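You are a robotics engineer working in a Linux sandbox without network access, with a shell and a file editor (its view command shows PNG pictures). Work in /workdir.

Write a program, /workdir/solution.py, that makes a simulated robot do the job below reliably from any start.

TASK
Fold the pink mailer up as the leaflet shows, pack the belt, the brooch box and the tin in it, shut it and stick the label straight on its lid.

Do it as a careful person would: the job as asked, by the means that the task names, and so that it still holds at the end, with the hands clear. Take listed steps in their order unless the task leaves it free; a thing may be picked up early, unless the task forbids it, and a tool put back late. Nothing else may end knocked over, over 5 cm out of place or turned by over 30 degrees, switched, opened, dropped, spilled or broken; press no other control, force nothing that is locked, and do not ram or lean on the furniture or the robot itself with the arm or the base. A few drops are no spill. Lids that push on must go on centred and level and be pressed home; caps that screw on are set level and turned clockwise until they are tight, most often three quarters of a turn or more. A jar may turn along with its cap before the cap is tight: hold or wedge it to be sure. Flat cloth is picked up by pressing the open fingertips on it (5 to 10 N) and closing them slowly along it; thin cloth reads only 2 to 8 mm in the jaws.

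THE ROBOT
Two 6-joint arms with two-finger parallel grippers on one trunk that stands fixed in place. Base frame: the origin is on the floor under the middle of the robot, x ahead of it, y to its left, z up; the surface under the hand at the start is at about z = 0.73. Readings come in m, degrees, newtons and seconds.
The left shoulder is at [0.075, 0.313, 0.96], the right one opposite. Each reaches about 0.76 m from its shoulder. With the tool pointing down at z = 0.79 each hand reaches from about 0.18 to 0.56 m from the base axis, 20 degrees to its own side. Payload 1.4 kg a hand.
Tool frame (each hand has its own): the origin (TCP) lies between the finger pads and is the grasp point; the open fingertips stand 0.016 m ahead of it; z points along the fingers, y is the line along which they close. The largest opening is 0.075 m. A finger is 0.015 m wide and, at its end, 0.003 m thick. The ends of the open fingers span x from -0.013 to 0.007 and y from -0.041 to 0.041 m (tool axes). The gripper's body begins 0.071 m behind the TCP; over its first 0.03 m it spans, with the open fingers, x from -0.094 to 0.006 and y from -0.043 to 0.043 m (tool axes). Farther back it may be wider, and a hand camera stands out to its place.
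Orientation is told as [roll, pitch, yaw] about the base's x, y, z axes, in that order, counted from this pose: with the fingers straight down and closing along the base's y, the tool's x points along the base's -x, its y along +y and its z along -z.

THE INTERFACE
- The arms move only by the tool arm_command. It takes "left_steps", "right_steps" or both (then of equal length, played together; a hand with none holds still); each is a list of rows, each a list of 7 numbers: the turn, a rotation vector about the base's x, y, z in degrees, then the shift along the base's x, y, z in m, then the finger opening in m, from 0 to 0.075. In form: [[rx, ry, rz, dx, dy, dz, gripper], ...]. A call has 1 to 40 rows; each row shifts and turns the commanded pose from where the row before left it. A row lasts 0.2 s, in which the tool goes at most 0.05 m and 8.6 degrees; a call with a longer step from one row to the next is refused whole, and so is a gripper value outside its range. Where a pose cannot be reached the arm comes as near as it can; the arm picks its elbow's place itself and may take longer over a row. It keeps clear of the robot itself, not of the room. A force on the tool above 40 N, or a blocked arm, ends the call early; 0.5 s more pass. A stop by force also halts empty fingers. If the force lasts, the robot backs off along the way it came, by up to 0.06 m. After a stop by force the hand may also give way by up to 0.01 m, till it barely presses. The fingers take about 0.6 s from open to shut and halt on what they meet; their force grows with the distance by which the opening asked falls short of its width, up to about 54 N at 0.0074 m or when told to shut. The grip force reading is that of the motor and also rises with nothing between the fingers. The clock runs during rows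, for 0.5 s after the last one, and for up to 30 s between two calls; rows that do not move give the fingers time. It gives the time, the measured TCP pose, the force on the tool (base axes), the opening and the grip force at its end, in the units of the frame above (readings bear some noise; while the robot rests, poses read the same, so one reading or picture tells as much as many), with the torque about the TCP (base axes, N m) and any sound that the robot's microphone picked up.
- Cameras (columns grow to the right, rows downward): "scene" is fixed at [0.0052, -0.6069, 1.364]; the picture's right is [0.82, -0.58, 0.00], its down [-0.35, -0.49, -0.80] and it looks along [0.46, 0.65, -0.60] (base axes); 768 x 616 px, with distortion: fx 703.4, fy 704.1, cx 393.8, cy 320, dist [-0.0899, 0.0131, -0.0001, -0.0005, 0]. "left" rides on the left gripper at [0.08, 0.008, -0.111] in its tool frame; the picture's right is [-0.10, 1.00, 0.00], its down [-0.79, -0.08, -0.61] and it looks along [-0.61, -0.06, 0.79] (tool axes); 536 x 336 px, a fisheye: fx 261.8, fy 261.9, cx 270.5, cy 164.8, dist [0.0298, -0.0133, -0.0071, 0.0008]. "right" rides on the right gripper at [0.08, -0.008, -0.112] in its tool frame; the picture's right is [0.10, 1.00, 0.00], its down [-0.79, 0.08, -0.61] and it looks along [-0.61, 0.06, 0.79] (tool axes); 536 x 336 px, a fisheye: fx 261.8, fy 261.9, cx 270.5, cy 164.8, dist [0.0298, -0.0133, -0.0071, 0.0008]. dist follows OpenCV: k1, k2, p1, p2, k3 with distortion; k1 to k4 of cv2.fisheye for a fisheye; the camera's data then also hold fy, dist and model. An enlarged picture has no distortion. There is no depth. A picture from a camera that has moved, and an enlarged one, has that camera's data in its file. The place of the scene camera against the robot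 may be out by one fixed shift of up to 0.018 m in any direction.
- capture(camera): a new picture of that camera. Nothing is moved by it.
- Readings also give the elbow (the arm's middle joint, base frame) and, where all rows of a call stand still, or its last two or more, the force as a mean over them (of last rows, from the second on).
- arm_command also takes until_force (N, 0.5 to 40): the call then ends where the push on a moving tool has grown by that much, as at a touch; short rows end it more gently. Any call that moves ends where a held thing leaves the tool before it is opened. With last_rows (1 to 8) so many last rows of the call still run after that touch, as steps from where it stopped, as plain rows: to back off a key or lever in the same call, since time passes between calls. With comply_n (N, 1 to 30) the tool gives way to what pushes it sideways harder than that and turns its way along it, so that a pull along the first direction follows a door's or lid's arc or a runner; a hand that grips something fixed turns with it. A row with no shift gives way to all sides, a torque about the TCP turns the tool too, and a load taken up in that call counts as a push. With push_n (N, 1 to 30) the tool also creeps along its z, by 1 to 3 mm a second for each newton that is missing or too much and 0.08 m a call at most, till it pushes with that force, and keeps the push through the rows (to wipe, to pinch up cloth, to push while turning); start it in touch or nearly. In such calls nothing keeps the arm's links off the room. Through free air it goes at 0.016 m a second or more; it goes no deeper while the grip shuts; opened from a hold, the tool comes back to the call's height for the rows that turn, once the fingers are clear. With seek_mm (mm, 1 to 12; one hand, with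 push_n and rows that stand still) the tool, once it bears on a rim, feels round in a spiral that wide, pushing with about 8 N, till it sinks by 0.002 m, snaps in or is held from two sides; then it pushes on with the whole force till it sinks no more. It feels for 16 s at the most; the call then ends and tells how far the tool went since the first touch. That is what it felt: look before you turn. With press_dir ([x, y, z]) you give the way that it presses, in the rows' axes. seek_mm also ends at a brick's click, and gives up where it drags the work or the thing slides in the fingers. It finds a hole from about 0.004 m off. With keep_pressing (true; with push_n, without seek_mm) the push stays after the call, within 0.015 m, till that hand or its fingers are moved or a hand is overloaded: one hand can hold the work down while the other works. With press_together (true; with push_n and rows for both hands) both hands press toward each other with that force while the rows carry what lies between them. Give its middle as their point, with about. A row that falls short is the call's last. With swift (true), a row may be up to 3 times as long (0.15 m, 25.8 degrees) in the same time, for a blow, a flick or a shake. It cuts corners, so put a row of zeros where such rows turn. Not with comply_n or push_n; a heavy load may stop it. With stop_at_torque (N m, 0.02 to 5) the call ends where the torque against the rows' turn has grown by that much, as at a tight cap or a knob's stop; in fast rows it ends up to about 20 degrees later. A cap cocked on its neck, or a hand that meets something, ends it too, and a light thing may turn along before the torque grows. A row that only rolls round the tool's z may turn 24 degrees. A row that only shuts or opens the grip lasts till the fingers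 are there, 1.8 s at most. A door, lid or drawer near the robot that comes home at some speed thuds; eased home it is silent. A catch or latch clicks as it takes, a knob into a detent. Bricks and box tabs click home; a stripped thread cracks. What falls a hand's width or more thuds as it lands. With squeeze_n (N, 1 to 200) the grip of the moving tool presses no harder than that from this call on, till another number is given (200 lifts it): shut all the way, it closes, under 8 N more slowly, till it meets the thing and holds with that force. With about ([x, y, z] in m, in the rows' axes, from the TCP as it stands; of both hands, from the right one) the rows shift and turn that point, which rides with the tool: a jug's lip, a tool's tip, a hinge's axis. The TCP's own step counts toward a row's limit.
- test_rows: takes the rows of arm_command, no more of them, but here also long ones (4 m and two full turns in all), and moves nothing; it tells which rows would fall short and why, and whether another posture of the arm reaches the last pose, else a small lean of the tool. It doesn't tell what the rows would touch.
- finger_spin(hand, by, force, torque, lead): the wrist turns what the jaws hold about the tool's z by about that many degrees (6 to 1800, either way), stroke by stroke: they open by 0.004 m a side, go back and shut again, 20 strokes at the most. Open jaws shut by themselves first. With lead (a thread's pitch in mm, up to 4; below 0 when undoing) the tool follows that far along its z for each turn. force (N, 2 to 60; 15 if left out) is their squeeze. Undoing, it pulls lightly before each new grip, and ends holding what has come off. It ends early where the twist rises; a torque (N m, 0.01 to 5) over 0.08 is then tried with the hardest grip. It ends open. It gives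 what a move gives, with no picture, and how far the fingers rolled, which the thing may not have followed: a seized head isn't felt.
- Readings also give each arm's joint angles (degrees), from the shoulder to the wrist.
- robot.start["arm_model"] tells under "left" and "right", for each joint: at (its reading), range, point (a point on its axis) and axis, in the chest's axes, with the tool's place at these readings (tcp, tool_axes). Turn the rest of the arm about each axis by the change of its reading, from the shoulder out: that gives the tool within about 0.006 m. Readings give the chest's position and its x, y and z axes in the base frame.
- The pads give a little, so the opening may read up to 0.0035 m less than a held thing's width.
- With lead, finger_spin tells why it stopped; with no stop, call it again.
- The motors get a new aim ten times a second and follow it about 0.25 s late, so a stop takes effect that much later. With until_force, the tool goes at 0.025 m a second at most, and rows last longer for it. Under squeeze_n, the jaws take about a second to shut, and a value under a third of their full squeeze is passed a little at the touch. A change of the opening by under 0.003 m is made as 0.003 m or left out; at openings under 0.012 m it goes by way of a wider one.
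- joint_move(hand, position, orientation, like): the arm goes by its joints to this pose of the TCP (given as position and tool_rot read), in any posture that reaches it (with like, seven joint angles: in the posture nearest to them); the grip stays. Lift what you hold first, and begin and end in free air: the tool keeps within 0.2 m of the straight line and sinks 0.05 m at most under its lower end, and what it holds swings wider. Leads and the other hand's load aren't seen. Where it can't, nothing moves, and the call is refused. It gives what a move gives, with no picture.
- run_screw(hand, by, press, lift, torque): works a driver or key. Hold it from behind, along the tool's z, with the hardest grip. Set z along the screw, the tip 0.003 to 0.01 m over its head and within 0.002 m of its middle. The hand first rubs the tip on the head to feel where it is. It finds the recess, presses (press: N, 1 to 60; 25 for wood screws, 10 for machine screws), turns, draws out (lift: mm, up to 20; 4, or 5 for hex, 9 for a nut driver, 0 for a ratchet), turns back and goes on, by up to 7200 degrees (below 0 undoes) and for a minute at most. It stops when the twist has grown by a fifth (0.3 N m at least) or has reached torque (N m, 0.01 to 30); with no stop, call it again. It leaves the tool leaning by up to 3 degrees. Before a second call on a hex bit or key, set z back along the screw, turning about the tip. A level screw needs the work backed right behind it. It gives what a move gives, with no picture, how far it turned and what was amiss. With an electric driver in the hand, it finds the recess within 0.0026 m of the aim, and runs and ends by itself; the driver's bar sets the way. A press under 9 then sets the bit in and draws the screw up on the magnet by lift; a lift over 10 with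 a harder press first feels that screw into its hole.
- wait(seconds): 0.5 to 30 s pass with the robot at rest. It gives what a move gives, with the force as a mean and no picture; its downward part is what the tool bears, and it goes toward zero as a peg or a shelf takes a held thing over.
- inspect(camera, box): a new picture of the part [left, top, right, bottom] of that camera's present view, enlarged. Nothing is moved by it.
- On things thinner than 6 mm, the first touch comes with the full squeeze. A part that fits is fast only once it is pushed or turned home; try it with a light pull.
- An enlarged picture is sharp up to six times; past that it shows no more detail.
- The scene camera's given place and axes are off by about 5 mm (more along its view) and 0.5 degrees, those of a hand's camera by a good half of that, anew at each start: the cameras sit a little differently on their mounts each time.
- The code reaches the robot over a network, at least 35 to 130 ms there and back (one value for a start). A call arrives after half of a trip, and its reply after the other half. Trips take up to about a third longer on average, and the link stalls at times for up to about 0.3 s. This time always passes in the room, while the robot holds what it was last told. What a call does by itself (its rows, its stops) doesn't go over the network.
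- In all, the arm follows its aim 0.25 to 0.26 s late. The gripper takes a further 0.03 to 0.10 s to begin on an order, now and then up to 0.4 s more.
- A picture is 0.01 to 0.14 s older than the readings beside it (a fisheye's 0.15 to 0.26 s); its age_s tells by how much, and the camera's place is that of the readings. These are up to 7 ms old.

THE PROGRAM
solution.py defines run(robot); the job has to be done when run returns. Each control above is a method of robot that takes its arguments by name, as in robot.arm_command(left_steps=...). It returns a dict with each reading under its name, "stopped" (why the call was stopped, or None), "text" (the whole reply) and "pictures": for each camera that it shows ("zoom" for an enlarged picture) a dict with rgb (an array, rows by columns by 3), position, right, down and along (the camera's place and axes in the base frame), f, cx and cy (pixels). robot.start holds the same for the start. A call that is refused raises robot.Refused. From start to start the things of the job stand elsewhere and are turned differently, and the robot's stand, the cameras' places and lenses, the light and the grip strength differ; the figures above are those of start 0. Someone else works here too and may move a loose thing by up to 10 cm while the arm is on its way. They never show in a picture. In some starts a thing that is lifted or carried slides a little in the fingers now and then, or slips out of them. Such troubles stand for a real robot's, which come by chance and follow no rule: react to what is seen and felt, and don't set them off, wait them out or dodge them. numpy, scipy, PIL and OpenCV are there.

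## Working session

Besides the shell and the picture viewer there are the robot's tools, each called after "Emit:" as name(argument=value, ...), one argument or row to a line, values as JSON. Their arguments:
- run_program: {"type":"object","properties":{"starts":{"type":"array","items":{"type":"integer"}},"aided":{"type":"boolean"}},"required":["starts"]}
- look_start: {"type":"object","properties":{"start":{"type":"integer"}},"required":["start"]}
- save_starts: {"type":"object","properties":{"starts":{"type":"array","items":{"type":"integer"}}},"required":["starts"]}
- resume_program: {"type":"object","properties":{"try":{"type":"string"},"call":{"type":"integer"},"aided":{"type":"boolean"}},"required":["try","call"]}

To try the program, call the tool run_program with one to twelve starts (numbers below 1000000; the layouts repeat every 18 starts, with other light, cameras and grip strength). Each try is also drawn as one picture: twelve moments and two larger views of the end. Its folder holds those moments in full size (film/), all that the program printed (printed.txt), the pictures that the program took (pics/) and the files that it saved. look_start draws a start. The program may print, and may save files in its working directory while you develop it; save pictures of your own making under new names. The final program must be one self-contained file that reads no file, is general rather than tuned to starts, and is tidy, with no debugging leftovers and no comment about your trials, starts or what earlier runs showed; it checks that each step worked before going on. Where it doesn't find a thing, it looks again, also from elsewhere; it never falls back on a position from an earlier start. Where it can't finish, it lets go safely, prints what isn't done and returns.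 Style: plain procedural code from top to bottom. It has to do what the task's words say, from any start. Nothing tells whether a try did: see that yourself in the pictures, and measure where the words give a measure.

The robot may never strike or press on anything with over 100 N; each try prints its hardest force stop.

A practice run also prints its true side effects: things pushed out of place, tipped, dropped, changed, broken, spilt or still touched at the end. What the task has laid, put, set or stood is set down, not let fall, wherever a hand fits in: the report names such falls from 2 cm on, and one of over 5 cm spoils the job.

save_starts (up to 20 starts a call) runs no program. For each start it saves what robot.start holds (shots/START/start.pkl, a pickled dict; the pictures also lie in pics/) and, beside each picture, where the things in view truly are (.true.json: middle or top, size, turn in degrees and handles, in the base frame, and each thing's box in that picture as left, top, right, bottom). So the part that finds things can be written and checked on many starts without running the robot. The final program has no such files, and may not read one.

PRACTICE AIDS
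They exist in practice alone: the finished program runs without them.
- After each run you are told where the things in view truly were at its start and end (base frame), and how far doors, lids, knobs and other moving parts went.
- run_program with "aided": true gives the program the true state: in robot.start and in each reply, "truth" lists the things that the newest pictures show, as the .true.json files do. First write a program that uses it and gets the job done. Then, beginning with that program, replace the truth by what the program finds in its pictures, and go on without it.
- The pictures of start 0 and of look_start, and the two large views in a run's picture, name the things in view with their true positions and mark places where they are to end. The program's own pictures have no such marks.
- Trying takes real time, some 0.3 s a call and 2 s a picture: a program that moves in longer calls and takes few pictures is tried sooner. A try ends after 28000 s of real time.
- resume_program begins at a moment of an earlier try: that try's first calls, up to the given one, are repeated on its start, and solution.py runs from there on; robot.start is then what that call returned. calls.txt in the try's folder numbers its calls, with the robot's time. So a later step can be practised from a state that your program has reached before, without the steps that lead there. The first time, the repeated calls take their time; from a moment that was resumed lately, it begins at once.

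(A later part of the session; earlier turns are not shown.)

```bash
cd /workdir && ls runs/103_start1016/pics | grep png | sort -n | awk -F_ '$1>1150' | tr '\n' ' '; echo; awk '$1>=1470 && $1<=1660' runs/103_start1016/calls.txt | grep -v test_rows | awk '{printf "%s:%s:%s ", $1,$2,$4}'; cat mont.py | head -30; cat lid.sh
```

```text
1172_left.png 1175_left.png 1178_left.png 1184_right.png 1187_right.png 1190_right.png 1197_left.png 1200_left.png 1205_left.png 1242_left.png 1245_left.png 1249_left.png 1254_right.png 1257_right.png 1260_right.png 1265_left.png 1294_left.png 1297_left.png 1300_left.png 1363_left.png 1366_left.png 1369_left.png 1422_left.png 1425_left.png 1428_left.png 1433_right.png 1436_right.png 1439_right.png 1468_right.png 1471_right.png 1474_right.png 1525_left.png 1528_left.png 1531_left.png 1536_right.png 1539_right.png 1542_right.png 1632_left.png 1635_left.png 1638_left.png 1643_right.png 1646_right.png 1650_right.png 1714_left.png 1717_left.png 1720_left.png 1725_right.png 1728_right.png 1731_right.png 1795_left.png 1798_left.png 1801_left.png 1806_right.png 1809_right.png 1812_right.png 1868_left.png 1871_left.png 1874_left.png 1879_right.png 1882_right.png 1885_right.png 1948_left.png 1952_left.png 1955_left.png 1960_right.png 1963_right.png 1966_right.png 
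1470:1921.5:capture 1472:1924.5:arm_command 1473:1924.5:capture 1475:1930.1:arm_command 1476:1930.2:capture 1478:1934.7:arm_command 1480:1960.1:arm_command 1482:1961.5:arm_command 1484:1964.3:arm_command 1486:1965.8:arm_command 1488:1968.3:arm_command 1490:1969.5:arm_command 1492:1972.7:arm_command 1494:1974.4:arm_command 1496:1976.1:arm_command 1498:1977.0:arm_command 1500:1977.8:arm_command 1502:1979.1:arm_command 1504:1980.6:arm_command 1506:1981.6:arm_command 1508:1982.7:arm_command 1510:1983.9:arm_command 1512:1985.0:arm_command 1514:1986.3:arm_command 1516:1987.3:arm_command 1518:1989.2:arm_command 1520:1990.7:arm_command 1522:1992.1:arm_command 1524:1993.6:arm_command 1526:1995.5:arm_command 1528:1996.8:arm_command 1530:1998.0:arm_command 1532:1999.3:arm_command 1534:2000.8:arm_command 1536:2002.2:arm_command 1538:2003.5:arm_command 1540:2004.7:arm_command 1542:2005.8:arm_command 1544:2006.9:arm_command 1546:2008.2:arm_command 1548:2009.3:arm_command 1550:2010.4:arm_command 1552:2012.5:arm_command 1554:2020.5:arm_command 1556:2022.7:arm_command 1558:2023.8:arm_command 1560:2027.8:arm_command 1562:2031.5:arm_command 1564:2035.7:arm_command 1565:2035.7:capture 1567:2038.5:arm_command 1568:2038.5:capture 1570:2041.7:arm_command 1571:2041.7:capture 1573:2046.5:arm_command 1575:2050.2:arm_command 1576:2050.3:capture 1578:2053.0:arm_command 1579:2053.1:capture 1581:2056.4:arm_command 1582:2056.5:capture 1584:2061.0:arm_command 1586:2072.4:arm_command 1588:2074.3:arm_command 1590:2075.7:arm_command 1592:2078.2:arm_command 1594:2079.4:arm_command 1596:2082.7:arm_command 1598:2084.4:arm_command 1600:2086.1:arm_command 1602:2086.9:arm_command 1604:2087.7:arm_command 1606:2088.6:arm_command 1608:2089.4:arm_command 1610:2090.8:arm_command 1612:2092.4:arm_command 1614:2093.7:arm_command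 1616:2094.9:arm_command 1618:2096.2:arm_command 1620:2097.4:arm_command 1622:2099.2:arm_command 1624:2100.6:arm_command 1626:2102.2:arm_command 1628:2103.5:arm_command 1630:2104.8:arm_command 1632:2106.0:arm_command 1634:2107.1:arm_command 1636:2109.1:arm_command 1638:2114.0:arm_command 1640:2115.5:arm_command 1643:2122.2:arm_command 1645:2126.1:arm_command 1646:2126.1:capture 1648:2129.1:arm_command 1649:2129.1:capture 1651:2132.3:arm_command 1652:2132.4:capture 1654:2137.0:arm_command 1656:2140.9:arm_command 1657:2141.0:capture 1659:2143.5:arm_command 1660:2143.6:capture import sys,cv2,numpy as np,glob
# usage: mont.py cols width files...
cols=int(sys.argv[1]); W=int(sys.argv[2]); fs=sys.argv[3:]
ims=[cv2.imread(f) for f in fs]
H=max(int(i.shape[0]*W/i.shape[1]) for i in ims)
o=[]
for f,i in zip(fs,ims):
    j=cv2.resize(i,(W,int(i.shape[0]*W/i.shape[1])),interpolation=cv2.INTER_AREA); c=np.zeros((H,W,3),'u1'); c[:j.shape[0]]=j
    cv2.putText(c,f.split('/')[-1][:-4],(4,14),0,0.5,(0,255,255),1); o.append(c)
while len(o)%cols: o.append(o[0]*0)
cv2.imwrite('/workdir/tmp/a.png',np.vstack([np.hstack(o[i:i+cols]) for i in range(0,len(o),cols)]))
#!/bin/bash
awk '/10 do_lid/{f=1} /11 do_label/{f=0} f' runs/$1_start$2/log.txt | grep -E "^[0-9]+ (lid|place|STOP|TROUBLE|hold|LOOK|press)" | sed -E 's/M\[/ M[/; s/ (bw|fw|llw|lwt|rfe|riw|rlw|row|rwt|lbe|lfe|liw|low|rbe)=[-0-9]+//g; s/ +/ /g' | cut -c1-140
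```

```bash
cd /workdir/runs/103_start1016/pics && python3 /workdir/mont.py 3 536 1525_left.png 1528_left.png 1531_left.png 1536_right.png 1539_right.png 1542_right.png 1632_left.png 1635_left.png 1638_left.png 1643_right.png 1646_right.png 1650_right.png; ls ../film | tr '\n' ' '; grep -c capture ../calls.txt; grep capture ../calls.txt | tail -50 | awk '{printf "%s ", $1}'
```

```text
00_0s.png 01_54s.png 02_108s.png 03_227s.png 04_359s.png 05_558s.png 06_791s.png 07_982s.png 08_1214s.png 09_1670s.png 10_2056s.png 11_2425s.png 167
1234 1237 1299 1302 1305 1357 1360 1363 1368 1371 1374 1403 1406 1409 1459 1462 1465 1470 1473 1476 1565 1568 1571 1576 1579 1582 1646 1649 1652 1657 1660 1663 1726 1729 1732 1737 1740 1743 1798 1801 1804 1809 1812 1815 1878 1881 1884 1889 1892 1895 
```

View /workdir/tmp/a.png

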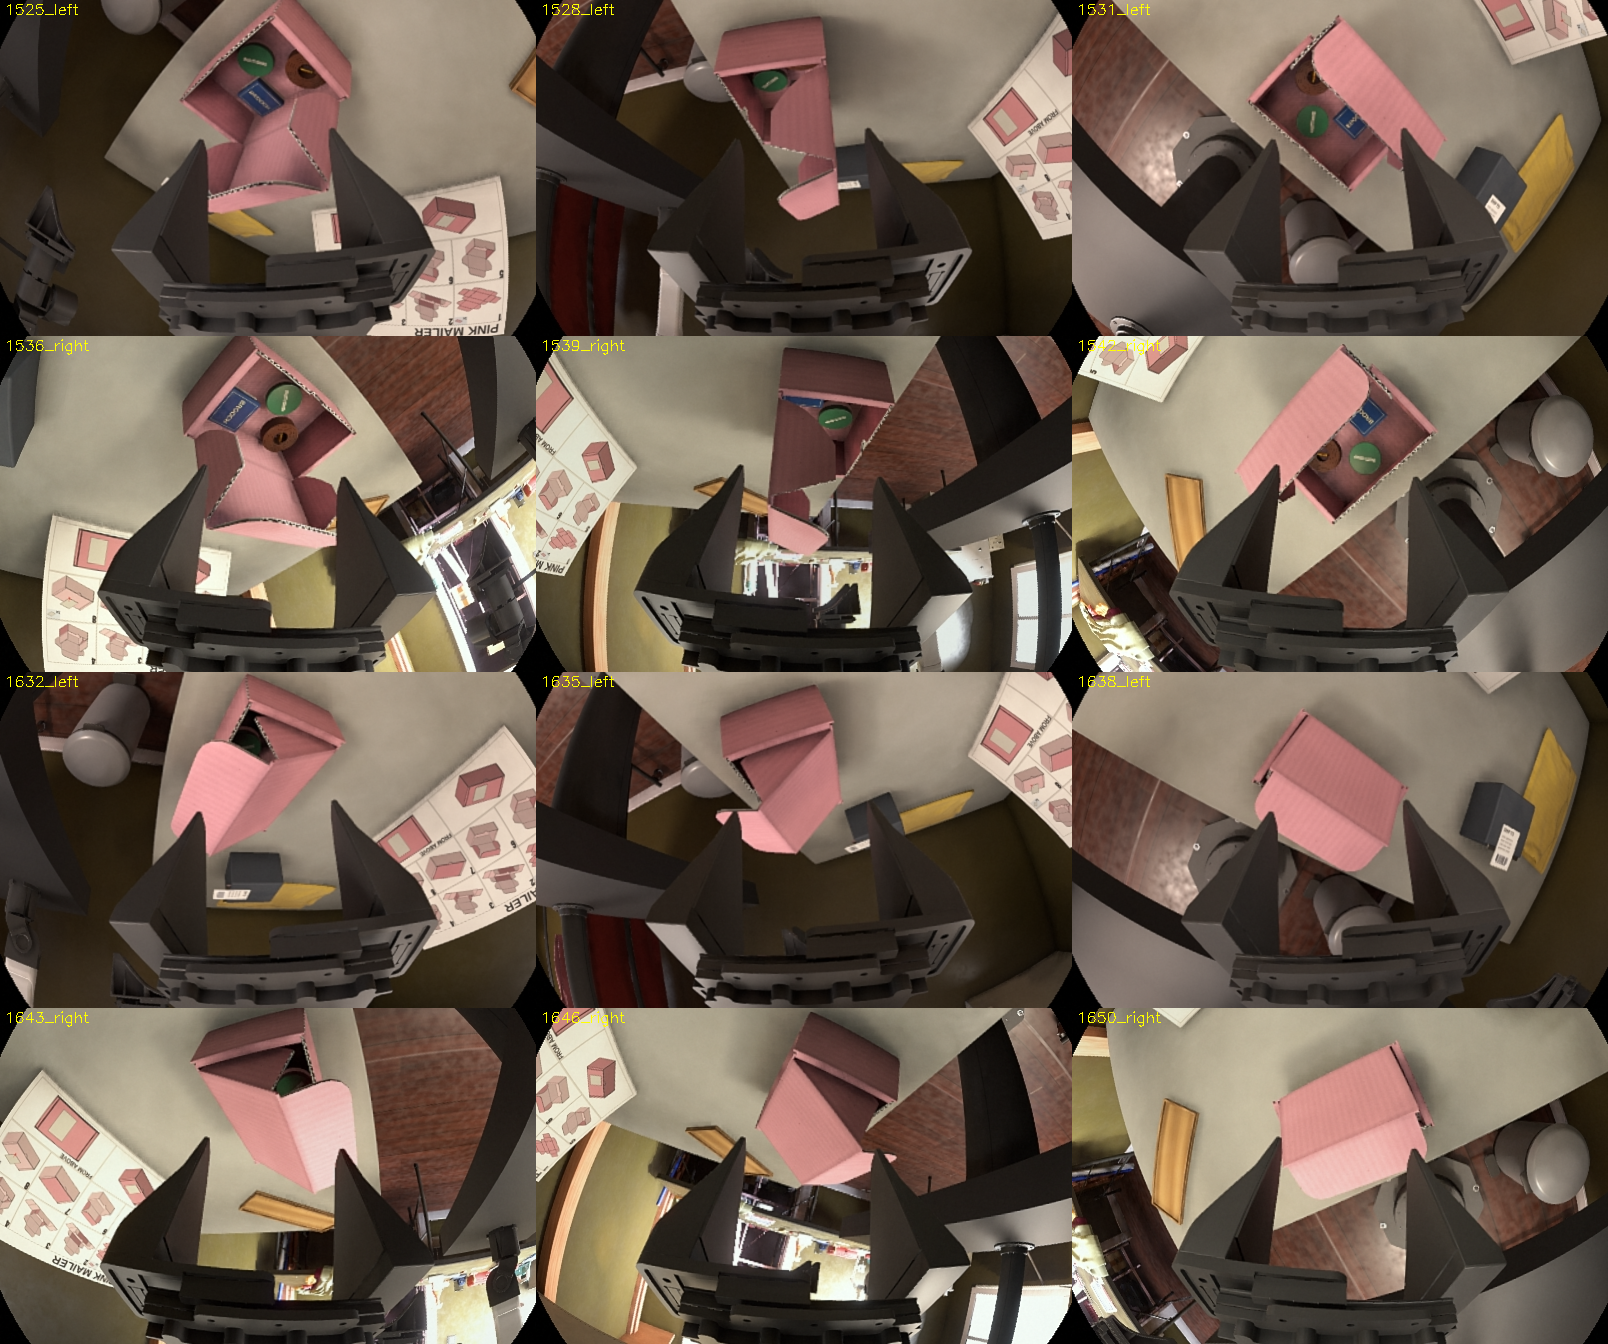

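```bash
cd /workdir && cat dev/st.py && grep "=====" runs/102_start92/log.txt && awk '/7 do_packing/{f=1} /8 do_left/{f=0} f' runs/102_start92/log.txt | cut -c1-150 | head -40; cat src/20_motion.py
```

```text
import pickle,glob
exec(open('/workdir/dev/lib.py').read()); exec(open('/workdir/dev/explain.py').read())
def load(run,call):
    S=pickle.load(open(glob.glob(f'/workdir/runs/{run}*')[0]+f'/state_{call}.pkl','rb'))
    for k,v in S['g'].items():
        if k in globals(): globals()[k].clear(); globals()[k].update(v)
0 ===== 0 get_ready t=0 real=0
135 ===== 1 do_front_wall t=172 real=213
450 ===== 2 do_back_wall t=632 real=729
565 ===== 3 do_right_ears t=792 real=888
775 ===== 4 do_left_ears t=1061 real=1300
924 ===== 5 do_left_side t=1249 real=1579
1030 ===== 6 do_right_side t=1378 real=1686
1136 ===== 7 do_packing t=1556 real=1958
1551 ===== 8 do_left_flaps t=2050 real=2319
1719 ===== 9 do_right_wing t=2227 real=2520
1917 ===== 10 do_lid t=2456 real=2689
2028 ===== 11 do_label t=2585 real=2822
2156 ===== 12  t=2724 real=2923
1136 ===== 7 do_packing t=1556 real=1958
1139 spot belt 1 [188.6 492.  736.4] 0.0 0.5 off [-6.5  0.5] -34
1139 place 18.3 [360.2   1.9 730.4] -73.1 0
1139 room left inf
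1139 room left 310.5
1145 settle left 2 [-0.8  0.   0. ]
1146 spot belt 1 [190.3 490.3 736.4] 0.0 0.6 off [-4.8 -1.2] -34
1156 settle left 3 [ 0.4 -0.2  0.9]
1161 grip 50.7 l aim [-517.8  -22.6   12. ] is [-515.9  -25.4    8.4] M[357   1 731] -73 t0 fw=89 lfe=90 low=90 rbe=90 riw=90 row=90 rwt=89
1173 settle left 3 [ 0.5 -0.  -0.5]
1174 over 50.7 l aim [-207.5  123.6   91. ] is [-207.7  123.1   91.5] M[357   1 731] -73 t0 bw=89 lbe=90 lfe=90 liw=91 llw=-1 low=90 lwt=88 l=-1
1179 down l aim [-207.5  136.3    5. ] is [-209.   138.1    0.6] M[357   1 731] -73 t0 bw=89 lbe=90 lfe=90 liw=91 llw=-1 low=90 lwt=88 l=-1
1179 belt[-206.  143.    8.] -116 t1 brooch box[-441.    8.   14.] -141 t0 tin[-365.   33.   14.] -145 t0
1208 LOOK 6 c=0.94 moved -1.4,-1.1,0.1 l:-2 | err -2.1,0.4,0.6 | M[357   1 731] -73 t0 lbe=90 lfe=90 liw=91 llw=-1 low=90 lwt=88 rwt=89
1208 saved
1211 spot belt 1 [433.4 242.6 730.4] 0.0 0.7 off [-4.1  1.6] 27
1211 place 18.6 [358.8   2.9 730.4] -73.0 0
1211 room left 8.4
1221 settle left 3 [-1.5  1.1  0.9]
1222 spot belt 1 [433.8 243.9 730.4] 0.0 0.7 off [-3.7  2.9] 27
1230 settle left 3 [0.  0.8 0.1]
1235 grip 50.7 l aim [-208.5  145.3    6. ] is [-210.8  145.5    4. ] M[357   1 731] -73 t0 bw=89 lbe=90 lfe=90 liw=91 llw=-1 low=90 lwt=88 l=-1
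1249 settle left 3 [-0.8 -0.7 -2. ]
1250 over 50.7 l aim [-21.   15.1  94. ] is [-21.5  16.   96. ] M[357   1 731] -73 t0 bw=89 fw=89 lbe=90 lfe=90 liw=91 llw=-1 low=90 lwt=88 l=-1
1255 down l aim [-21.   27.8   8. ] is [-21.5  28.2   8.2] M[357   1 731] -73 t0 bw=89 fw=89 lbe=90 lfe=90 liw=91 low=90 lwt=88 l=-1 riw=90 row=90
1255 belt[-20.  25.  11.] -117 t0 brooch box[-439.   10.   14.] -141 t0 tin[-363.   35.   14.] -145 t0
1267 settle left 3 [-0.6  0.4 -0.4]
1272 belt[-40.  26.  11.] -120 t0 brooch box[-439.   10.   14.] -141 t0 tin[-363.   35.   14.] -145 t0
1299 LOOK 6 c=0.96 moved 0.7,0.5,-0.2 l:-2 | err -1.4,1.0,0.4 | M[357   1 731] -73 t0 lbe=90 lfe=90 liw=91 llw=-1 low=90 lwt=88 rwt=89
1299 saved
1304 spot belt 1 [371.4  52.3 733.4] 0.0 0.3 off [-1.1  3.6] 31
1307 spot brooch box 1 [234.2 425.7 736.4] 39.2 0.7 off [-6.2 -0.4] 1
1307 place 18.0 [359.5   2.3 730.4] -73.2 0
1307 room left inf
1307 room left 96.5
1317 settle left 3 [1.8 1.7 2.5]
1318 spot brooch box 1 [235.6 424.5 736.4] 38.3 0.7 off [-4.8 -1.6] -0
1326 settle left 3 [-0.6 -0.1 -0.8]
1331 grip 49.5 l aim [-441.6    2.4   12. ] is [-441.4   -0.4    8.3] M[357   1 731] -73 t0 lbe=90 lfe=90 liw=91 llw=-1 low=90 lwt=88 rwt=89
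1343 settle left 3 [-0.3  0.1 -1.9]


# ---------------------------------------------------------------- moving the arms
# Paths are planned for the true fingertips. The commands differ from them by the calibrated
# errors of the joints, by what the soft joints need to push with a given force, and by their friction.

ARM = {}
# Rows: the joints' offsets, their sag for each N m, and the shift and turn of the camera on its mount.
USUAL_ERRORS = np.array([[0] * 6, [0, 0.06, 0.07, 0.45, 0.4, 0], [0] * 6], float)
ERROR_SPREAD = np.array([[2] * 6, [0, 0.03, 0.05, 0.2, 0.2, 0], [3, 3, 3, 0.3, 0.3, 0.3]])
FLEX = vec(0.06, 0.06, 0.07, 0.45, 0.4, 0.4)             # degrees a N m by which the links give, unseen by the motors
FRICTION = vec(0.2, 0.45, 0.4, 0.35, 0.25, 0.25)       # degrees by which a joint trails its command
# By how much a command may lead each joint, the fingertips, and these beyond 4 mm a newton, before the arm counts as blocked.
MOST_LAG = vec(7.5, 7.5, 7.5, 11, 11, 11, 112, 38)


def start_arms(robot):
    STATE.update({"robot": robot, "reply": robot.start, "heard": "", "at work on": (), "drags": 0, "caution": 0,
                  "locked": [], "label laid": False})
    for hand in HANDS:
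        ARM[hand] = dict(zip(("offset", "sag", "mount"), USUAL_ERRORS), way_out=[], holding=False)
        (p, R), (eye, camera_axes) = read_pose(hand), given_pose(robot.start["pictures"][hand])
        ARM[hand]["camera"] = (R.T @ (eye - p), R.T @ camera_axes)
        restart_arm(hand, 1000 * robot.start[hand + "_finger_gap"])


def pose(p, R, gap=0.0, force=(0, 0, 0), finger=0):
    """A waypoint. With finger +1 or -1, p is the end of that finger's pad instead of the middle."""
    return dict(p=np.asarray(p, float) - finger * gap / 2 * R[..., 1], R=R, gap=float(gap),
                force=np.asarray(force, float), torque=np.zeros(3), finger=finger)


def contact(way):
    return way["p"] + np.asarray(way["finger"] * way["gap"] / 2)[..., None] * way["R"][..., 1]


def read_pose(hand):
    reply = STATE["reply"]
    R = Rotation.from_euler("xyz", reply[hand + "_tool_rot"], degrees=True).as_matrix() @ TOOL_DOWN
    return 1000 * vec(*reply[hand + "_position"]) + TIP * R[:, 2], R


def given_pose(picture):
    """The place and axes of a camera as its picture tells them."""
    u, _, v = np.linalg.svd(np.array([picture["right"], picture["down"], picture["along"]]).T)
    return 1000 * np.array(picture["position"]), u @ v


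def read_joints(hand):
    return inverse(hand, *read_pose(hand))[0]


def joint_error(hand, q, load=0.0):
    """By how much the joints truly stand off their readings, while they push with these torques."""
    return ARM[hand]["offset"] + ARM[hand]["sag"] * gravity_torque(hand, q) - FLEX * load


def true_pose(hand):
    q = read_joints(hand)
    return forward(hand, q + joint_error(hand, q, ARM[hand]["load"]))[:2]


def read_gap(hand):
    return 1000 * STATE["reply"][hand + "_finger_gap"]


def restart_arm(hand, gap, load=0.0):
    """After a stop the arm is commanded to about where it reads, or read while it still bore a load."""
    q = read_joints(hand)
    ARM[hand].update(command=forward(hand, q + FLEX * load)[:2], q=q, drift=np.zeros(6), trim=np.zeros(6), load=0.0, exact=False)
    ARM[hand]["aim"] = pose(*true_pose(hand), min(gap, 75))


def between(a, b, t):
    w = {k: a[k] + t * (b[k] - a[k]) for k in ("p", "gap", "force", "torque", "finger")}
    return {**b, **w, "R": turn(t * rotvec(b["R"] @ a["R"].T)) @ a["R"]}


def push_torque(hand, q, way):
    """The joints' torques for a waypoint's force; less if the arm would lag so far as to count as blocked."""
    wrench = np.concatenate([np.degrees(way["force"]) / 1000, way["torque"]], -1)
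    slopes = jacobian(hand, q, contact(way))
    torque = (wrench[..., None] * slopes).sum(-2)
    lag = torque / STIFFNESS
    tip_lag = np.linalg.norm(slopes[..., :3, :] @ lag[..., None], axis=-2)
    lags = np.concatenate([np.abs(lag), tip_lag, tip_lag - 4 * np.sqrt(dot(way["force"], way["force"]))], -1)
    return torque / np.maximum(1, (lags / MOST_LAG).max(-1, keepdims=True))


def as_commanded(hand, way):
    """The pose that the robot is told for a waypoint, which is the one that its own guard looks at."""
    q = inverse(hand, way["p"], way["R"])[0]
    torque = push_torque(hand, q, way)
    p, R = forward(hand, q - joint_error(hand, q, torque) + torque / STIFFNESS)[:2]
    return {**way, "p": p, "R": R}


def row_to(hand, way):
    """The row of arm_command that takes a hand to a waypoint close by."""
    arm = ARM[hand]
    q, margin = inverse(hand, way["p"], way["R"])
    if margin < 0:
        raise TurnedDown(f"a place is out of the {hand} arm's reach")
    torque = push_torque(hand, q, way)
    q = q - joint_error(hand, q, torque)
    arm["drift"] = np.clip(arm["drift"] + (q - arm["q"]) / 0.25, -1, 1)
    arm["trim"] = arm["trim"] * np.exp(-np.abs(q - arm["q"]) / 3)
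    p, R = forward(hand, q + torque / STIFFNESS + FRICTION * arm["drift"] + arm["trim"])[:2]
    p0, R0 = arm["command"]
    shift = (p - TIP * R[:, 2]) - (p0 - TIP * R0[:, 2])
    arm.update(command=(p, R), aim=way, q=q, load=torque)
    return [*rotvec(R @ R0.T), *(shift / 1000), float(np.clip(way.get("shut", way["gap"]), 0, 75)) / 1000]


def play(ways, **options):
    """Play as many waypoints, a row each, as fit in one call. Gives how many were passed, and any reason to stop."""
    before = {hand: dict(ARM[hand]) for hand in ways[0]}
    steps, numbers = {hand + "_steps": [] for hand in before}, []
    try:
        for number, way in enumerate(ways):
            if len(numbers) > 35:
                break
            rows = [row_to(hand, way[hand]) for hand in before]
            count = int(max(max(np.linalg.norm(r[:3]) / 8.4, np.linalg.norm(r[3:6]) / 0.048) for r in rows)) + 1
            numbers += [number] * count
            for step, r in zip(steps.values(), rows):
                step += [[float(v) / count for v in r[:6]] + [r[6]]] * count
        trial = STATE["robot"].test_rows(**steps)
        if "fall short" in trial["text"]:
            STATE["caution"] += 7
            raise TurnedDown("the arms cannot make a move: " + trial["text"])
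    except Failed:
        ARM.update(before)
        raise
    STATE["reply"] = STATE["robot"].arm_command(**steps, **options)
    STATE["heard"] += "".join(reply.get("heard") or "" for reply in (trial, STATE["reply"]))
    odd(trial, STATE["reply"], before)  #dev
    stop = STATE["reply"]["stopped"]
    short = [hand for hand in before if hand + " hand out of reach" in STATE["reply"]["text"]]
    if short and not stop:
        for hand in short:
            restart_arm(hand, ARM[hand]["aim"]["gap"])
        raise TurnedDown(f"the {short[0]} arm fell short of its way")
    row = re.search(r"row (\d+)", stop or "")
    return numbers[int(row[1]) - 1] if row else numbers[-1] + 1, stop


def spaced(paths, speed, spin, push):
    """The hands' waypoints for each row, at so many mm, degrees and newtons a row."""
    paths = {hand: [ARM[hand]["aim"]] + (path if isinstance(path, list) else [path]) for hand, path in paths.items()}
    longest = max(map(len, paths.values()))
    paths = {hand: path + path[-1:] * (longest - len(path)) for hand, path in paths.items()}
    ways = []
    for i in range(1, longest):
        count = max(max(np.linalg.norm(path[i]["p"] - path[i - 1]["p"]) / speed,
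                        np.linalg.norm(rotvec(path[i]["R"] @ path[i - 1]["R"].T)) / spin,
                        np.linalg.norm(path[i]["force"] - path[i - 1]["force"]) / push,
                        abs(path[i]["gap"] - path[i - 1]["gap"]) / 25) for path in paths.values())
        count = max(1, int(np.ceil(count - 1e-6)))
        ways += [{hand: between(path[i - 1], path[i], (k + 1) / count) for hand, path in paths.items()}
                 for k in range(count)]
    return ways


def move(paths, speed=20.0, spin=6.0, push=4.0, rest=1, patience=2, **options):
    """Lead one hand or both through waypoints. A stop slackens both arms; they go on gently, so many times."""
    ways = spaced(paths, speed, spin, push)
    ways += ways[-1:] * rest
    while ways:
        passed, stop = play(ways, **options)
        ways = ways[passed:]
        if stop:
            note("STOP", stop[:70])  #dev
            aims = {hand: ARM[hand]["aim"] for hand in HANDS}
            for hand, aim in aims.items():
                restart_arm(hand, aim["gap"], ARM[hand]["load"] * (hand not in stop))
                ARM[hand]["aim"]["shut"] = aim.get("shut", aim["gap"])
            patience -= 1
            if patience < 0:
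                raise Failed("an arm was stopped: " + stop)
            ways = [{**aims, **way} for way in ways]
            ways = spaced(ways[0] if ways else aims, 3, 2, 1.5) + ways[1:]


def jump(hand, way):
    """Go by the joints to a pose in free air; this also tells the robot the exact command."""
    q = inverse(hand, way["p"], way["R"])[0]
    q = q - joint_error(hand, q)
    p, R = forward(hand, q)[:2]
    STATE["reply"] = STATE["robot"].joint_move(
        hand=hand, position=[float(v) for v in (p - TIP * R[:, 2]) / 1000],
        orientation=[float(v) for v in Rotation.from_matrix(R @ TOOL_DOWN).as_euler("xyz", degrees=True)],
        like=[float(v) for v in np.insert(q, 2, 0)])
    ARM[hand].update(command=(p, R), aim=dict(way, gap=ARM[hand]["aim"]["gap"]), q=q, drift=np.zeros(6), trim=np.zeros(6),
                     exact=True)


def settle(hand, tolerance=1.0):
    """In free air, nudge the joints until the fingertips are where they are meant to be."""
    for nudges in range(4):
        arm = ARM[hand]
        lag = arm["q"] - read_joints(hand)
        slope = jacobian(hand, arm["q"])[:3]
        if np.linalg.norm(slope @ lag) < tolerance:
            break
        if nudges and np.linalg.norm(slope @ lag) > 12:
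            raise Failed(f"something is in the {hand} hand's way")
        large = np.linalg.norm(slope * lag, axis=0) > tolerance / 2
        arm["trim"] = arm["trim"] + np.where(large & (lag * arm["drift"] > 0), lag, 0)
        arm["drift"] = np.where(large, np.sign(lag), arm["drift"])
        move({hand: arm["aim"]}, rest=0)
    note("settle", hand, nudges, jacobian(hand, arm["q"])[:3] @ (arm["q"] - read_joints(hand)))  #dev
```

```bash
cd /workdir && cat src/60_moves.py | sed -n 1,210p; nproc; uptime
```

```text
# ---------------------------------------------------------------- ways of handling the card
# A hand that is at work has a way out, by which it leaves when it is done or when something goes wrong.

def tool(z, x):
    """Tool axes from directions in the mailer's frame."""
    return axes(along_mailer(*z), along_mailer(*x))


def slanted(tilt, heading, roll=0.0):
    """Tool axes that point down and, by the tilt, along a heading in the mailer's frame (0 is X, 90 is Y)."""
    out = vec(cos(heading), sin(heading), 0)
    R = tool(sin(tilt) * out - cos(tilt) * UP, -out)
    return turn(roll * R[:, 2]) @ R


def overhang(R, thickness=3.0):
    """How far the lowest corner of a fingertip lies under the middle of its end."""
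    return 4.0 * abs(R[2, 0]) + thickness * abs(R[2, 1])


def shifted(way, shift=(0, 0, 0), **changes):
    return {**way, "p": way["p"] + shift, **changes}


def slack(way, rise=0.0):
    return shifted(way, rise * UP, force=np.zeros(3), torque=np.zeros(3))


def swung(way, pivot, swing):
    """A waypoint turned about a point by a rotation vector."""
    return dict(way, p=pivot + turn(swing) @ (way["p"] - pivot), R=turn(swing) @ way["R"])


def carried(way, place, yaw):
    """A waypoint as it is when the mailer has gone to another place."""
    T = turn((yaw - MAILER["yaw"]) * UP)
    return {**way, "p": place + (way["p"] - MAILER["place"]) @ T.T, "R": T @ way["R"], "force": way["force"] @ T.T}


def pause(seconds):
    STATE["reply"] = STATE["robot"].wait(seconds=seconds)


def enter(hand, path, bulk=0.0):
    """Go to the beginning of a path, which is also the way out."""
    travel(hand, path[0], rest=0, bulk=bulk)
    ARM[hand]["way_out"] = path[::-1]


def release(hand, way_out=None):
    """Ease off, open as far as on the way in, and leave."""
    way, out = ARM[hand]["aim"], way_out or ARM[hand]["way_out"]
    ARM[hand]["way_out"] = []
    if out:
        out = out[np.argmin([np.linalg.norm(w["p"] - way["p"]) for w in out]):]
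        out = [pose(w["p"], w["R"], w["gap"]) for w in out]
        opened = pose(way["p"], way["R"], out[0]["gap"])
        if opened["gap"] > way.get("shut", way["gap"]) + 3:
            move({hand: slack(way)}, push=3, rest=0)
            out = [opened, opened] + out
        move({hand: out}, speed=11, rest=0, squeeze_n=200)


def withdraw():
    """Both hands let go, the one that holds the mailer down last, and go home."""
    order = sorted(HANDS, key=lambda hand: ARM[hand]["holding"])
    for hand in order:
        release(hand)
        ARM[hand]["holding"] = False
    STATE["at work on"] = ()
    for hand in order[::-1]:
        go_home(hand)


def go_home(hand):
    way = ARM[hand]["aim"]
    if np.linalg.norm(way["p"] - home(hand)["p"]) > 15:
        travel(hand, home(hand), rest=0)
    if not ARM[hand]["exact"]:
        jump(hand, home(hand))


def land(hand, way):
    """From above a place, come down gently and then press as the waypoint says."""
    move({hand: slack(way, 5)}, speed=8, rest=0)
    if np.linalg.norm(true_pose(hand)[0] - slack(way, 5)["p"]) > 15:
        raise Failed(f"something is in the {hand} hand's way")
    move({hand: [slack(way, -1.5), shifted(way, force=-4 * UP)]}, speed=1.5, push=1, rest=0)
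    move({hand: way}, push=3)


def press_on(hand, way, force, entry=25 * UP):
    enter(hand, [shifted(slack(way), entry), slack(way, 8), slack(way)])
    land(hand, shifted(way, force=-force * UP))
    show(hand, "press")  #dev


def holding_pose(hand, spots, beside, folds, force, gaps, entry=25 * UP, toll=0.0):
    """A pose to press at one of some spots, out of the way of the other hand and of the coming folds, or None.

    Each spot costs a toll more than the one before it.
    """
    best, least = None, np.inf
    for (rank, gap), (number, spot) in product(enumerate(gaps), enumerate(spots)):
        level = (np.abs(JAW_LINE[:, 2]) < 0.02) | (gap == 0)
        k = knot((*spot, CARD)[:3], -UP, [{}, *folds], -force * UP, gap, only=level & (POINTING[:, 2] < -0.55))
        stances, cost, _ = knot_costs(hand, k, beside)
        cost = cost + crowding(hand, shifted(slack(knot_pose(k, stances)), entry), k["shapes"][:1], beside[:1])
        cost = cost + 0.01 * np.degrees(np.arccos(-POINTING[stances, 2])) ** 2 + 60 * rank + toll * number
        if len(cost) and cost.min() < least:
            best, least = knot_pose(k, stances[cost.argmin()]), cost.min()
    note("hold", hand, least)  #dev
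    return best


def hold(hand, spots, beside, folds, force=18.0, gaps=(60, 40, 0)):
    """Press the mailer down while the other hand works on it."""
    way = holding_pose(hand, spots, beside, folds, force, gaps)
    if way is None:
        raise Failed(f"there is no room for the {hand} hand to hold the mailer")
    press_on(hand, way, force)
    ARM[hand]["holding"] = True


def pinch(hand, path):
    """Go in along a path and shut the fingers on the faces of a panel."""
    enter(hand, path)
    settle(hand)
    move({hand: path[1:]}, speed=10)
    settle(hand)
    move({hand: shifted(path[-1], gap=CARD, shut=0)}, rest=3, squeeze_n=200)
    show(hand, f"pinched {read_gap(hand):.1f}")  #dev
    if not 1 < read_gap(hand) < 5:
        raise Failed(f"the {hand} hand did not get hold of the card")
    ARM[hand]["holding"] = True


def bear(hand, force, point=None):
    """Bear down on what a hand has pinched, as if at another point if one is given."""
    way = ARM[hand]["aim"]
    lever = np.zeros(3) if point is None else point - way["p"]
    move({hand: shifted(way, force=-force * UP, torque=cross(lever, -force * UP) / 1000)}, push=2.5, rest=0)


def softness(hand, direction):
    """Millimetres by which the fingertips give to a newton."""
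    slopes = direction @ jacobian(hand, ARM[hand]["q"])[:3]
    return float((np.degrees(slopes) / 1000 / STIFFNESS) @ slopes)


def follow(hand, path, hinge, axis, most=3.0):
    """Push a flap round its crease, as hard as it takes to keep up with the waypoints. A pinching hand bears the push."""
    holder, extra, moved = other(hand), 0.0, np.zeros(3)
    grip, (p0, R0) = ARM[holder]["aim"], true_pose(holder)
    for aim in path:
        lag, aimed = 0.0, cross(axis, contact(aim) - hinge)
        for _ in range(3):
            way = shifted(aim, moved, force=turn(-lag / 2 * axis) @ (aim["force"] + extra * unit(aimed)))
            if "shut" in grip:
                back = -0.8 * way["force"] * (1, 1, 0)
                brace = dict(grip, force=grip["force"] + back, torque=cross(way["p"] - grip["p"], back) / 1000)
                move({hand: way, holder: brace}, speed=8, push=2, rest=0)
                p, R = true_pose(holder)
                moved = p + R @ R0.T @ (hinge - p0) - hinge
            else:
                move({hand: way}, speed=6, push=2, rest=0)
            p, R = true_pose(hand)
            got = cross(axis, contact(dict(way, p=p, R=R)) - hinge - moved)
            lag = angle_of(got @ aimed, cross(got, aimed) @ axis)
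            note(f"lag {lag:.0f} r {np.linalg.norm(got):.0f} extra {extra:.1f} moved {moved.round()}", tstr())  #dev
            behind = np.radians(lag) * np.linalg.norm(aimed)
            last, extra = extra, float(np.clip(extra + 0.7 * behind / softness(hand, unit(aimed)), -0.7, most))
            if lag < 10 or last == most:
                break
        if lag > 45:
            raise Failed(f"a flap does not give way to the {hand} hand")


def fold_flap(hand, name, spot, top, forces, reach=42):
    """Fold a flap over with the shut fingers, while the other hand holds the mailer. The spot is on its crease."""
    start, hinge, frame = fold(name), on_panel(name, *spot), panel_axes(name, {name: 0})
    out, face = PANELS[name]["out"] @ frame, frame[2]

    def at(angle, r=reach, away=0.0, share=1.0, rise=0.0):
        push = -sin(angle) * out + cos(angle) * face
        point = hinge + r * (cos(angle) * out + sin(angle) * face) - (CARD / 2 + away) * push + rise * UP
        force = share * (np.interp(angle, (55, 90), forces) if start < 20 else forces[1])
        return knot(point, push, {name: angle}, force * push, only=POINTING @ push > -0.5, panel=name)

    angles = np.linspace(start, top, int((top - start) / 15) + 2)[1:]
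    path = plan(hand, [at(start, reach + 26, 14, 0, 20), at(start, away=12, share=0), at(start, share=0),
                       *(at(angle) for angle in angles)])
    grip = ARM[other(hand)]["aim"]
    enter(hand, path)
    move({hand: path[1]}, speed=10)
    settle(hand)
    move({hand: path[2]}, speed=6, rest=0)
    follow(hand, path[3:], on_mailer(*hinge), along_mailer(*cross(out, face)))
    pause(2)
    closeup(); show(hand, name)  #dev
    rest = MAILER["folds"][name] = 0.6 * (top - 9)
    back = [slack(way) for way, angle in zip(path[2:], (start, *angles)) if angle > rest - 28][::-1]
    steps = (a * along_mailer(*out) + b * UP for a, b in ((35, 15), (20, 25), (8, 25)))
    away = least_crowded(hand, ([shifted(back[-1], step)] for step in steps))[1]
    move({hand: back + (away or []), other(hand): grip}, speed=12, rest=0)
    ARM[hand]["way_out"] = []
2
 09:20:49 up  2:57,  0 users,  load average: 0.00, 0.04, 1.09
```

```bash
cd /workdir && cat dev/lib.py | head -20; cat dev/explain.py; ls runs/102_start92/*.pkl | tr '\n' ' '; cat src/47_things.py
```

```text
import glob,sys
exec(''.join(open(f).read() for f in sorted(glob.glob('/workdir/src/*.py'))))
np.set_printoptions(suppress=True,linewidth=200,precision=1)
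def note(*a): pass
def show(*a): pass
def describe(w):
    z=w['R'][:,2]@turn(MAILER['yaw']*UP); x=w['R'][:,0]@turn(MAILER['yaw']*UP)
    return f"p{in_mailer(w['p']).round()} tilt{np.degrees(np.arccos(-z[2])):.0f} head{np.degrees(np.arctan2(z[1],z[0])):.0f} cam{np.degrees(np.arctan2(x[1],x[0])):.0f} gap{w['gap']:.0f}"
def terms(hand,w,shapes,beside=None):
    o=as_commanded(hand,w); b=arm_balls(hand,w); beside=[ARM[other(hand)]['aim']] if beside is None else beside
    c=np.max([CARD_ROOM-card_gaps(b,f) for f in shapes],0) if shapes else np.zeros(1)
    return f"ik{min(inverse(hand,w['p'],w['R'])[1],inverse(hand,o['p'],o['R'])[1]):.0f} room{room_gaps(hand,w,[]).min():.0f} +hands{room_gaps(hand,w,beside).min():.0f} cardshort{c.max():.0f}@{GRIPPER[min(c.argmax(),len(GRIPPER)-1),:3].round()}"
import os
V=os.environ.get('V')
_plan=plan
def plan(hand,knots,beside=None):
    ways=_plan(hand,knots,beside)
    for i,(k,w) in enumerate(zip(knots,ways)):
        if V or i in(0,len(ways)-1): print('   ',i,describe(w),terms(hand,w,k['shapes'],beside))
    return ways
_press_on=press_on
def press_on(hand,way,force,*e):
    print('    press',describe(way),terms(hand,way,[folded()])); _press_on(hand,way,force,*e)
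_roomiest=roomiest
def roomiest(hand,paths,shapes=None,beside=None):
    paths=list(paths); sh=[folded()] if shapes is None else shapes
    try: p=_roomiest(hand,paths,shapes,beside); show=[p]
    except Failed: p=None; show=paths[:6]
    for q in show:
        w=max(q,key=lambda w:crowding(hand,w,sh,beside)); print('    worst',describe(w),terms(hand,w,sh,beside))
    if p is None: raise Failed("no room")
    return p
_knot_costs=knot_costs
def knot_costs(hand,k,beside=None):
    r=_knot_costs(hand,k,beside)
    if not len(r[0]):
        st=np.flatnonzero(k['only']); print('   no stance at',k['point'],'of',len(st))
        for i in st[::max(1,len(st)//5)][:6]:
            w=knot_pose(k,i); print('      ',describe(w),terms(hand,w,k['shapes'],beside))
    return r
_travel=travel
def travel(hand,goal,**k):
    try: _travel(hand,goal,**k)
    except Failed:
        for w in(ARM[hand]['aim'],goal): print('   travel',describe(w),terms(hand,w,[folded()]),clearance(hand,w),inverse(hand,w['p'],w['R'])[0])
        raise
runs/102_start92/replies.pkl runs/102_start92/state_0.pkl runs/102_start92/state_1030.pkl runs/102_start92/state_1136.pkl runs/102_start92/state_1208.pkl runs/102_start92/state_1299.pkl runs/102_start92/state_135.pkl runs/102_start92/state_1378.pkl runs/102_start92/state_1469.pkl runs/102_start92/state_1542.pkl runs/102_start92/state_1551.pkl runs/102_start92/state_1719.pkl runs/102_start92/state_1828.pkl runs/102_start92/state_184.pkl runs/102_start92/state_1917.pkl runs/102_start92/state_2028.pkl runs/102_start92/state_2156.pkl runs/102_start92/state_233.pkl runs/102_start92/state_283.pkl runs/102_start92/state_324.pkl runs/102_start92/state_365.pkl runs/102_start92/state_450.pkl runs/102_start92/state_565.pkl runs/102_start92/state_620.pkl runs/102_start92/state_775.pkl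 runs/102_start92/state_924.pkl runs/102_start92/views.pkl 

# ---------------------------------------------------------------- finding the other things
# A thing is found where its colour stands out most along its outline. Colours are logarithms, which the light only shifts.

def prism(corners, step, heights, colour, yaws=(0,), lean=0.0):
    """Points round the coloured part of a thing and their outward normals; with a lean, round a sheet that leans back."""
    x, y, dx, dy = edge_samples([corners], step).T
    T = turn(lean * X_AXIS)
    return dict(points=np.c_[x, y, 0 * x + heights[0]] @ T.T, normals=np.c_[dy, -dx, 0 * x] @ T.T, height=np.ptp(heights),
                colour=colour, yaws=np.array(yaws, float), step=step)


def oblong(width, length, front=None):
    front = -length / 2 if front is None else front
    half, back = width / 2, front + length
    return [(-half, front), (half, front), (half, back), (-half, back), (-half, front)]


def whiteness(r, g, b):
    return 1.5 * np.minimum(g, b)


SHAPES = {"belt": prism(circle(0, 0, 26, 0, 360, 25), 6, (0, 16), lambda r, g, b: 1.3 * (r - g - (r + g + b) / 6)),
          "tin": prism(circle(0, 0, 23, 0, 360, 25), 6, (0, 16), lambda r, g, b: g - np.maximum(r, b)),
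          "brooch box": prism(oblong(50, 44), 6, (9, 16), lambda r, g, b: 1.3 * (b - (r + g) / 2), range(0, 180, 15)),
          "tray": prism(oblong(110, 260), 14, (0, 12), lambda r, g, b: r - b, range(0, 180, 6)),
          "label": prism(oblong(56, 76), 7, (0,), whiteness, range(-140, -39, 10)),
          "leaflet": prism(oblong(420, 297, 0), 20, (0,), whiteness, range(-115, -64, 5), 62)}
ON_PINK = {"belt": lambda r, g, b: r + g - 2 * b,
           "brooch box": lambda r, g, b: b - r,
           "label": lambda r, g, b: 1.2 * (3 * g - 2 * r)}
THINGS = {}
FEEDER_TOP = 75.5


def standing_out(views, images, shape, spots, width):
    """How well a thing shows at each of some spots (x, y, z, yaw), from 0 to 1, within a width of its outline."""
    c, s = cos(spots[:, None, 3:]), sin(spots[:, None, 3:])
    points, normals = (c * v * (1, 1, 0) + s * cross(UP, v) + v * UP for v in (shape["points"], shape["normals"]))
    points = points + spots[:, None, :3]
    total = weight = 0
    for view, image in zip(views, images):
        rim = points + shape["height"] * UP * (dot(view["eye"] - points, normals) < 0)
        inner, outer = project(view, rim - width * normals), project(view, rim + width * normals)
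        seen = (1 - sample(view["behind arms"], inner)) * (1 - sample(view["behind arms"], outer))
        total = total + (np.tanh((sample(image, inner) - sample(image, outer)) / 0.6) * seen).sum(1)
        weight = weight + seen.sum(1)
    return total / np.maximum(weight, 0.7 * len(shape["points"]) * len(views) ** 0.5)


def locate(name, views, middle, reach):
    """The foot, yaw and clearness of a thing, at the best of the places within reach of a middle."""
    shape = SHAPES[name]
    colour = ON_PINK[name] if name in ON_PINK and is_inside(middle) else shape["colour"]
    images = [colour(*view["tones"].transpose(2, 0, 1)[:3]) for view in views]
    step = shape["step"]
    xs, ys = (m + np.arange(-r, r + 1, step) for m, r in zip(middle, np.broadcast_to(reach, 2)))
    spots = np.stack(np.meshgrid(xs, ys, middle[2:], shape["yaws"]), -1).reshape(-1, 4)
    scores = np.concatenate([standing_out(views, images, shape, part, 0.8 * step)
                             for part in np.array_split(spots, len(spots) // 2000 + 1)])
    spots = spots[np.argsort(-scores)[:12]]
    spin = np.ptp(shape["yaws"][:2]) / step
    moves = np.stack(np.meshgrid((-1, 0, 1), (-1, 0, 1), 0, (-spin, 0, spin)), -1).reshape(-1, 4)
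    for size in step * 0.72 ** np.arange(2, 11):
        spots = np.unique((spots[:, None] + size * moves).reshape(-1, 4), axis=0)
        scores = standing_out(views, images, shape, spots, max(1.5 * size, 0.25 * step))
        spots = spots[np.argsort(-scores)[:3]]
    return dict(foot=spots[0, :3], yaw=spots[0, 3], clearness=scores.max())


def furnish():
    """Boxes round the things that the hands and the mailer are to keep clear of."""
    def box(name, middle, half, lean=0.0):
        R = turn(THINGS[name]["yaw"] * UP) @ turn(lean * X_AXIS)
        return THINGS[name]["foot"] + R @ vec(*middle), R, vec(*half)

    ROOM.clear()
    ROOM.update(tray=box("tray", (0, 0, 6), (55, 130, 6)), leaflet=box("leaflet", (0, 148, -40), (210, 149, 40), 62),
                feeder=box("feeder", (0, 45, -38), (60, 59, 38)))
    if THINGS["label"]["foot"][2] > MAILER["place"][2] + FEEDER_TOP - 5:
        ROOM["label"] = box("label", (0, 0, 0), (28, 38, 1))
    ROOM.update({name: box(name, (0, 0, 8), (23, 23, 8)) for name in GOODS if not is_inside(THINGS[name]["foot"])})


def is_inside(point):
    return (np.abs(in_mailer(point)[:2]) < (82, 54)).all()


def on_ground(point):
    """The point under this one on the tray's floor, on the mailer's base or on the table."""
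    in_tray = (np.abs((point - THINGS["tray"]["foot"]) @ turn(THINGS["tray"]["yaw"] * UP))[:2] < (55, 130)).all()
    return vec(*point[:2], MAILER["place"][2] + (6 if in_tray else CARD * is_inside(point)))


def spot(name, views, middle, reach):
    """Note where a thing is, if it shows clearly within reach of a middle."""
    found = locate(name, views, middle, reach) if views else dict(clearness=0)
    least = 0.55 if name == "label" else 0.2
    if name in GOODS and found["clearness"] > least:
        found = locate(name, views, on_ground(found["foot"]), 6)
    note("spot", name, len(views), *found.values(), off_truth(name, found))  #dev
    if found["clearness"] > least:
        THINGS[name] = found
    return found["clearness"] > least


def view_over(hand, point, height=250):
    out = unit((point - SHOULDER[hand]) * (1, 1, 0))
    eyes = [point + (height + up) * UP - back * out for back in (50, 110, 170, 0, 230, 290) for up in (0, 50, -40)]
    view = view_from(hand, eyes, point)
    keep("thing", [view] if view else [])  #dev
    return [view] if view else []


def survey():
    """Find the tray and its things on the left, the label on the right, and the leaflet behind the blank."""
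    edge, table = STATE["table edge"], MAILER["place"][2]
    searches = (("left", 300, {"tray": 0, **dict.fromkeys(GOODS, 6)}), ("right", -330, {"label": FEEDER_TOP}))
    ahead = []
    for hand, y, heights in searches:
        views, missing = [], list(heights)
        for dx, dy in ((0, 0), (130, -70), (-90, 90), (130, 120), (-90, -110)):
            views += view_over(hand, vec(edge + 200 + dx, y + dy * np.sign(y), table), 400)
            if len(views) > 1:
                missing = [name for name in missing
                           if not spot(name, views, vec(edge + 260, y, table + heights[name]), (260, 230))]
            if not missing:
                break
        if missing:
            raise Failed(f"the {missing[0]} was not found")
        ahead += [view_from(hand, [vec(edge + x, 0.5 * y, 1100) for x in (110, 70, 150, 30)], vec(edge + 470, -60, table + 80))]
        go_home(hand)
    if not spot("leaflet", [view for view in ahead if view], vec(edge + 460, -60, table), (100, 300)):
        raise Failed("the leaflet was not found")
    THINGS["feeder"] = THINGS["label"]
    furnish()


def look_for(name, hand, places):
    """Find a thing anew, at the first of some places near which it shows."""
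    for place in places:
        views = view_over(hand, place)
        if is_inside(place):
            place = on_mailer(0, 0, in_mailer(place)[2])
        if spot(name, views, place, 60 if is_inside(place) else 150):
            furnish()
            return
    raise Failed(f"the {name} is not to be seen")
```

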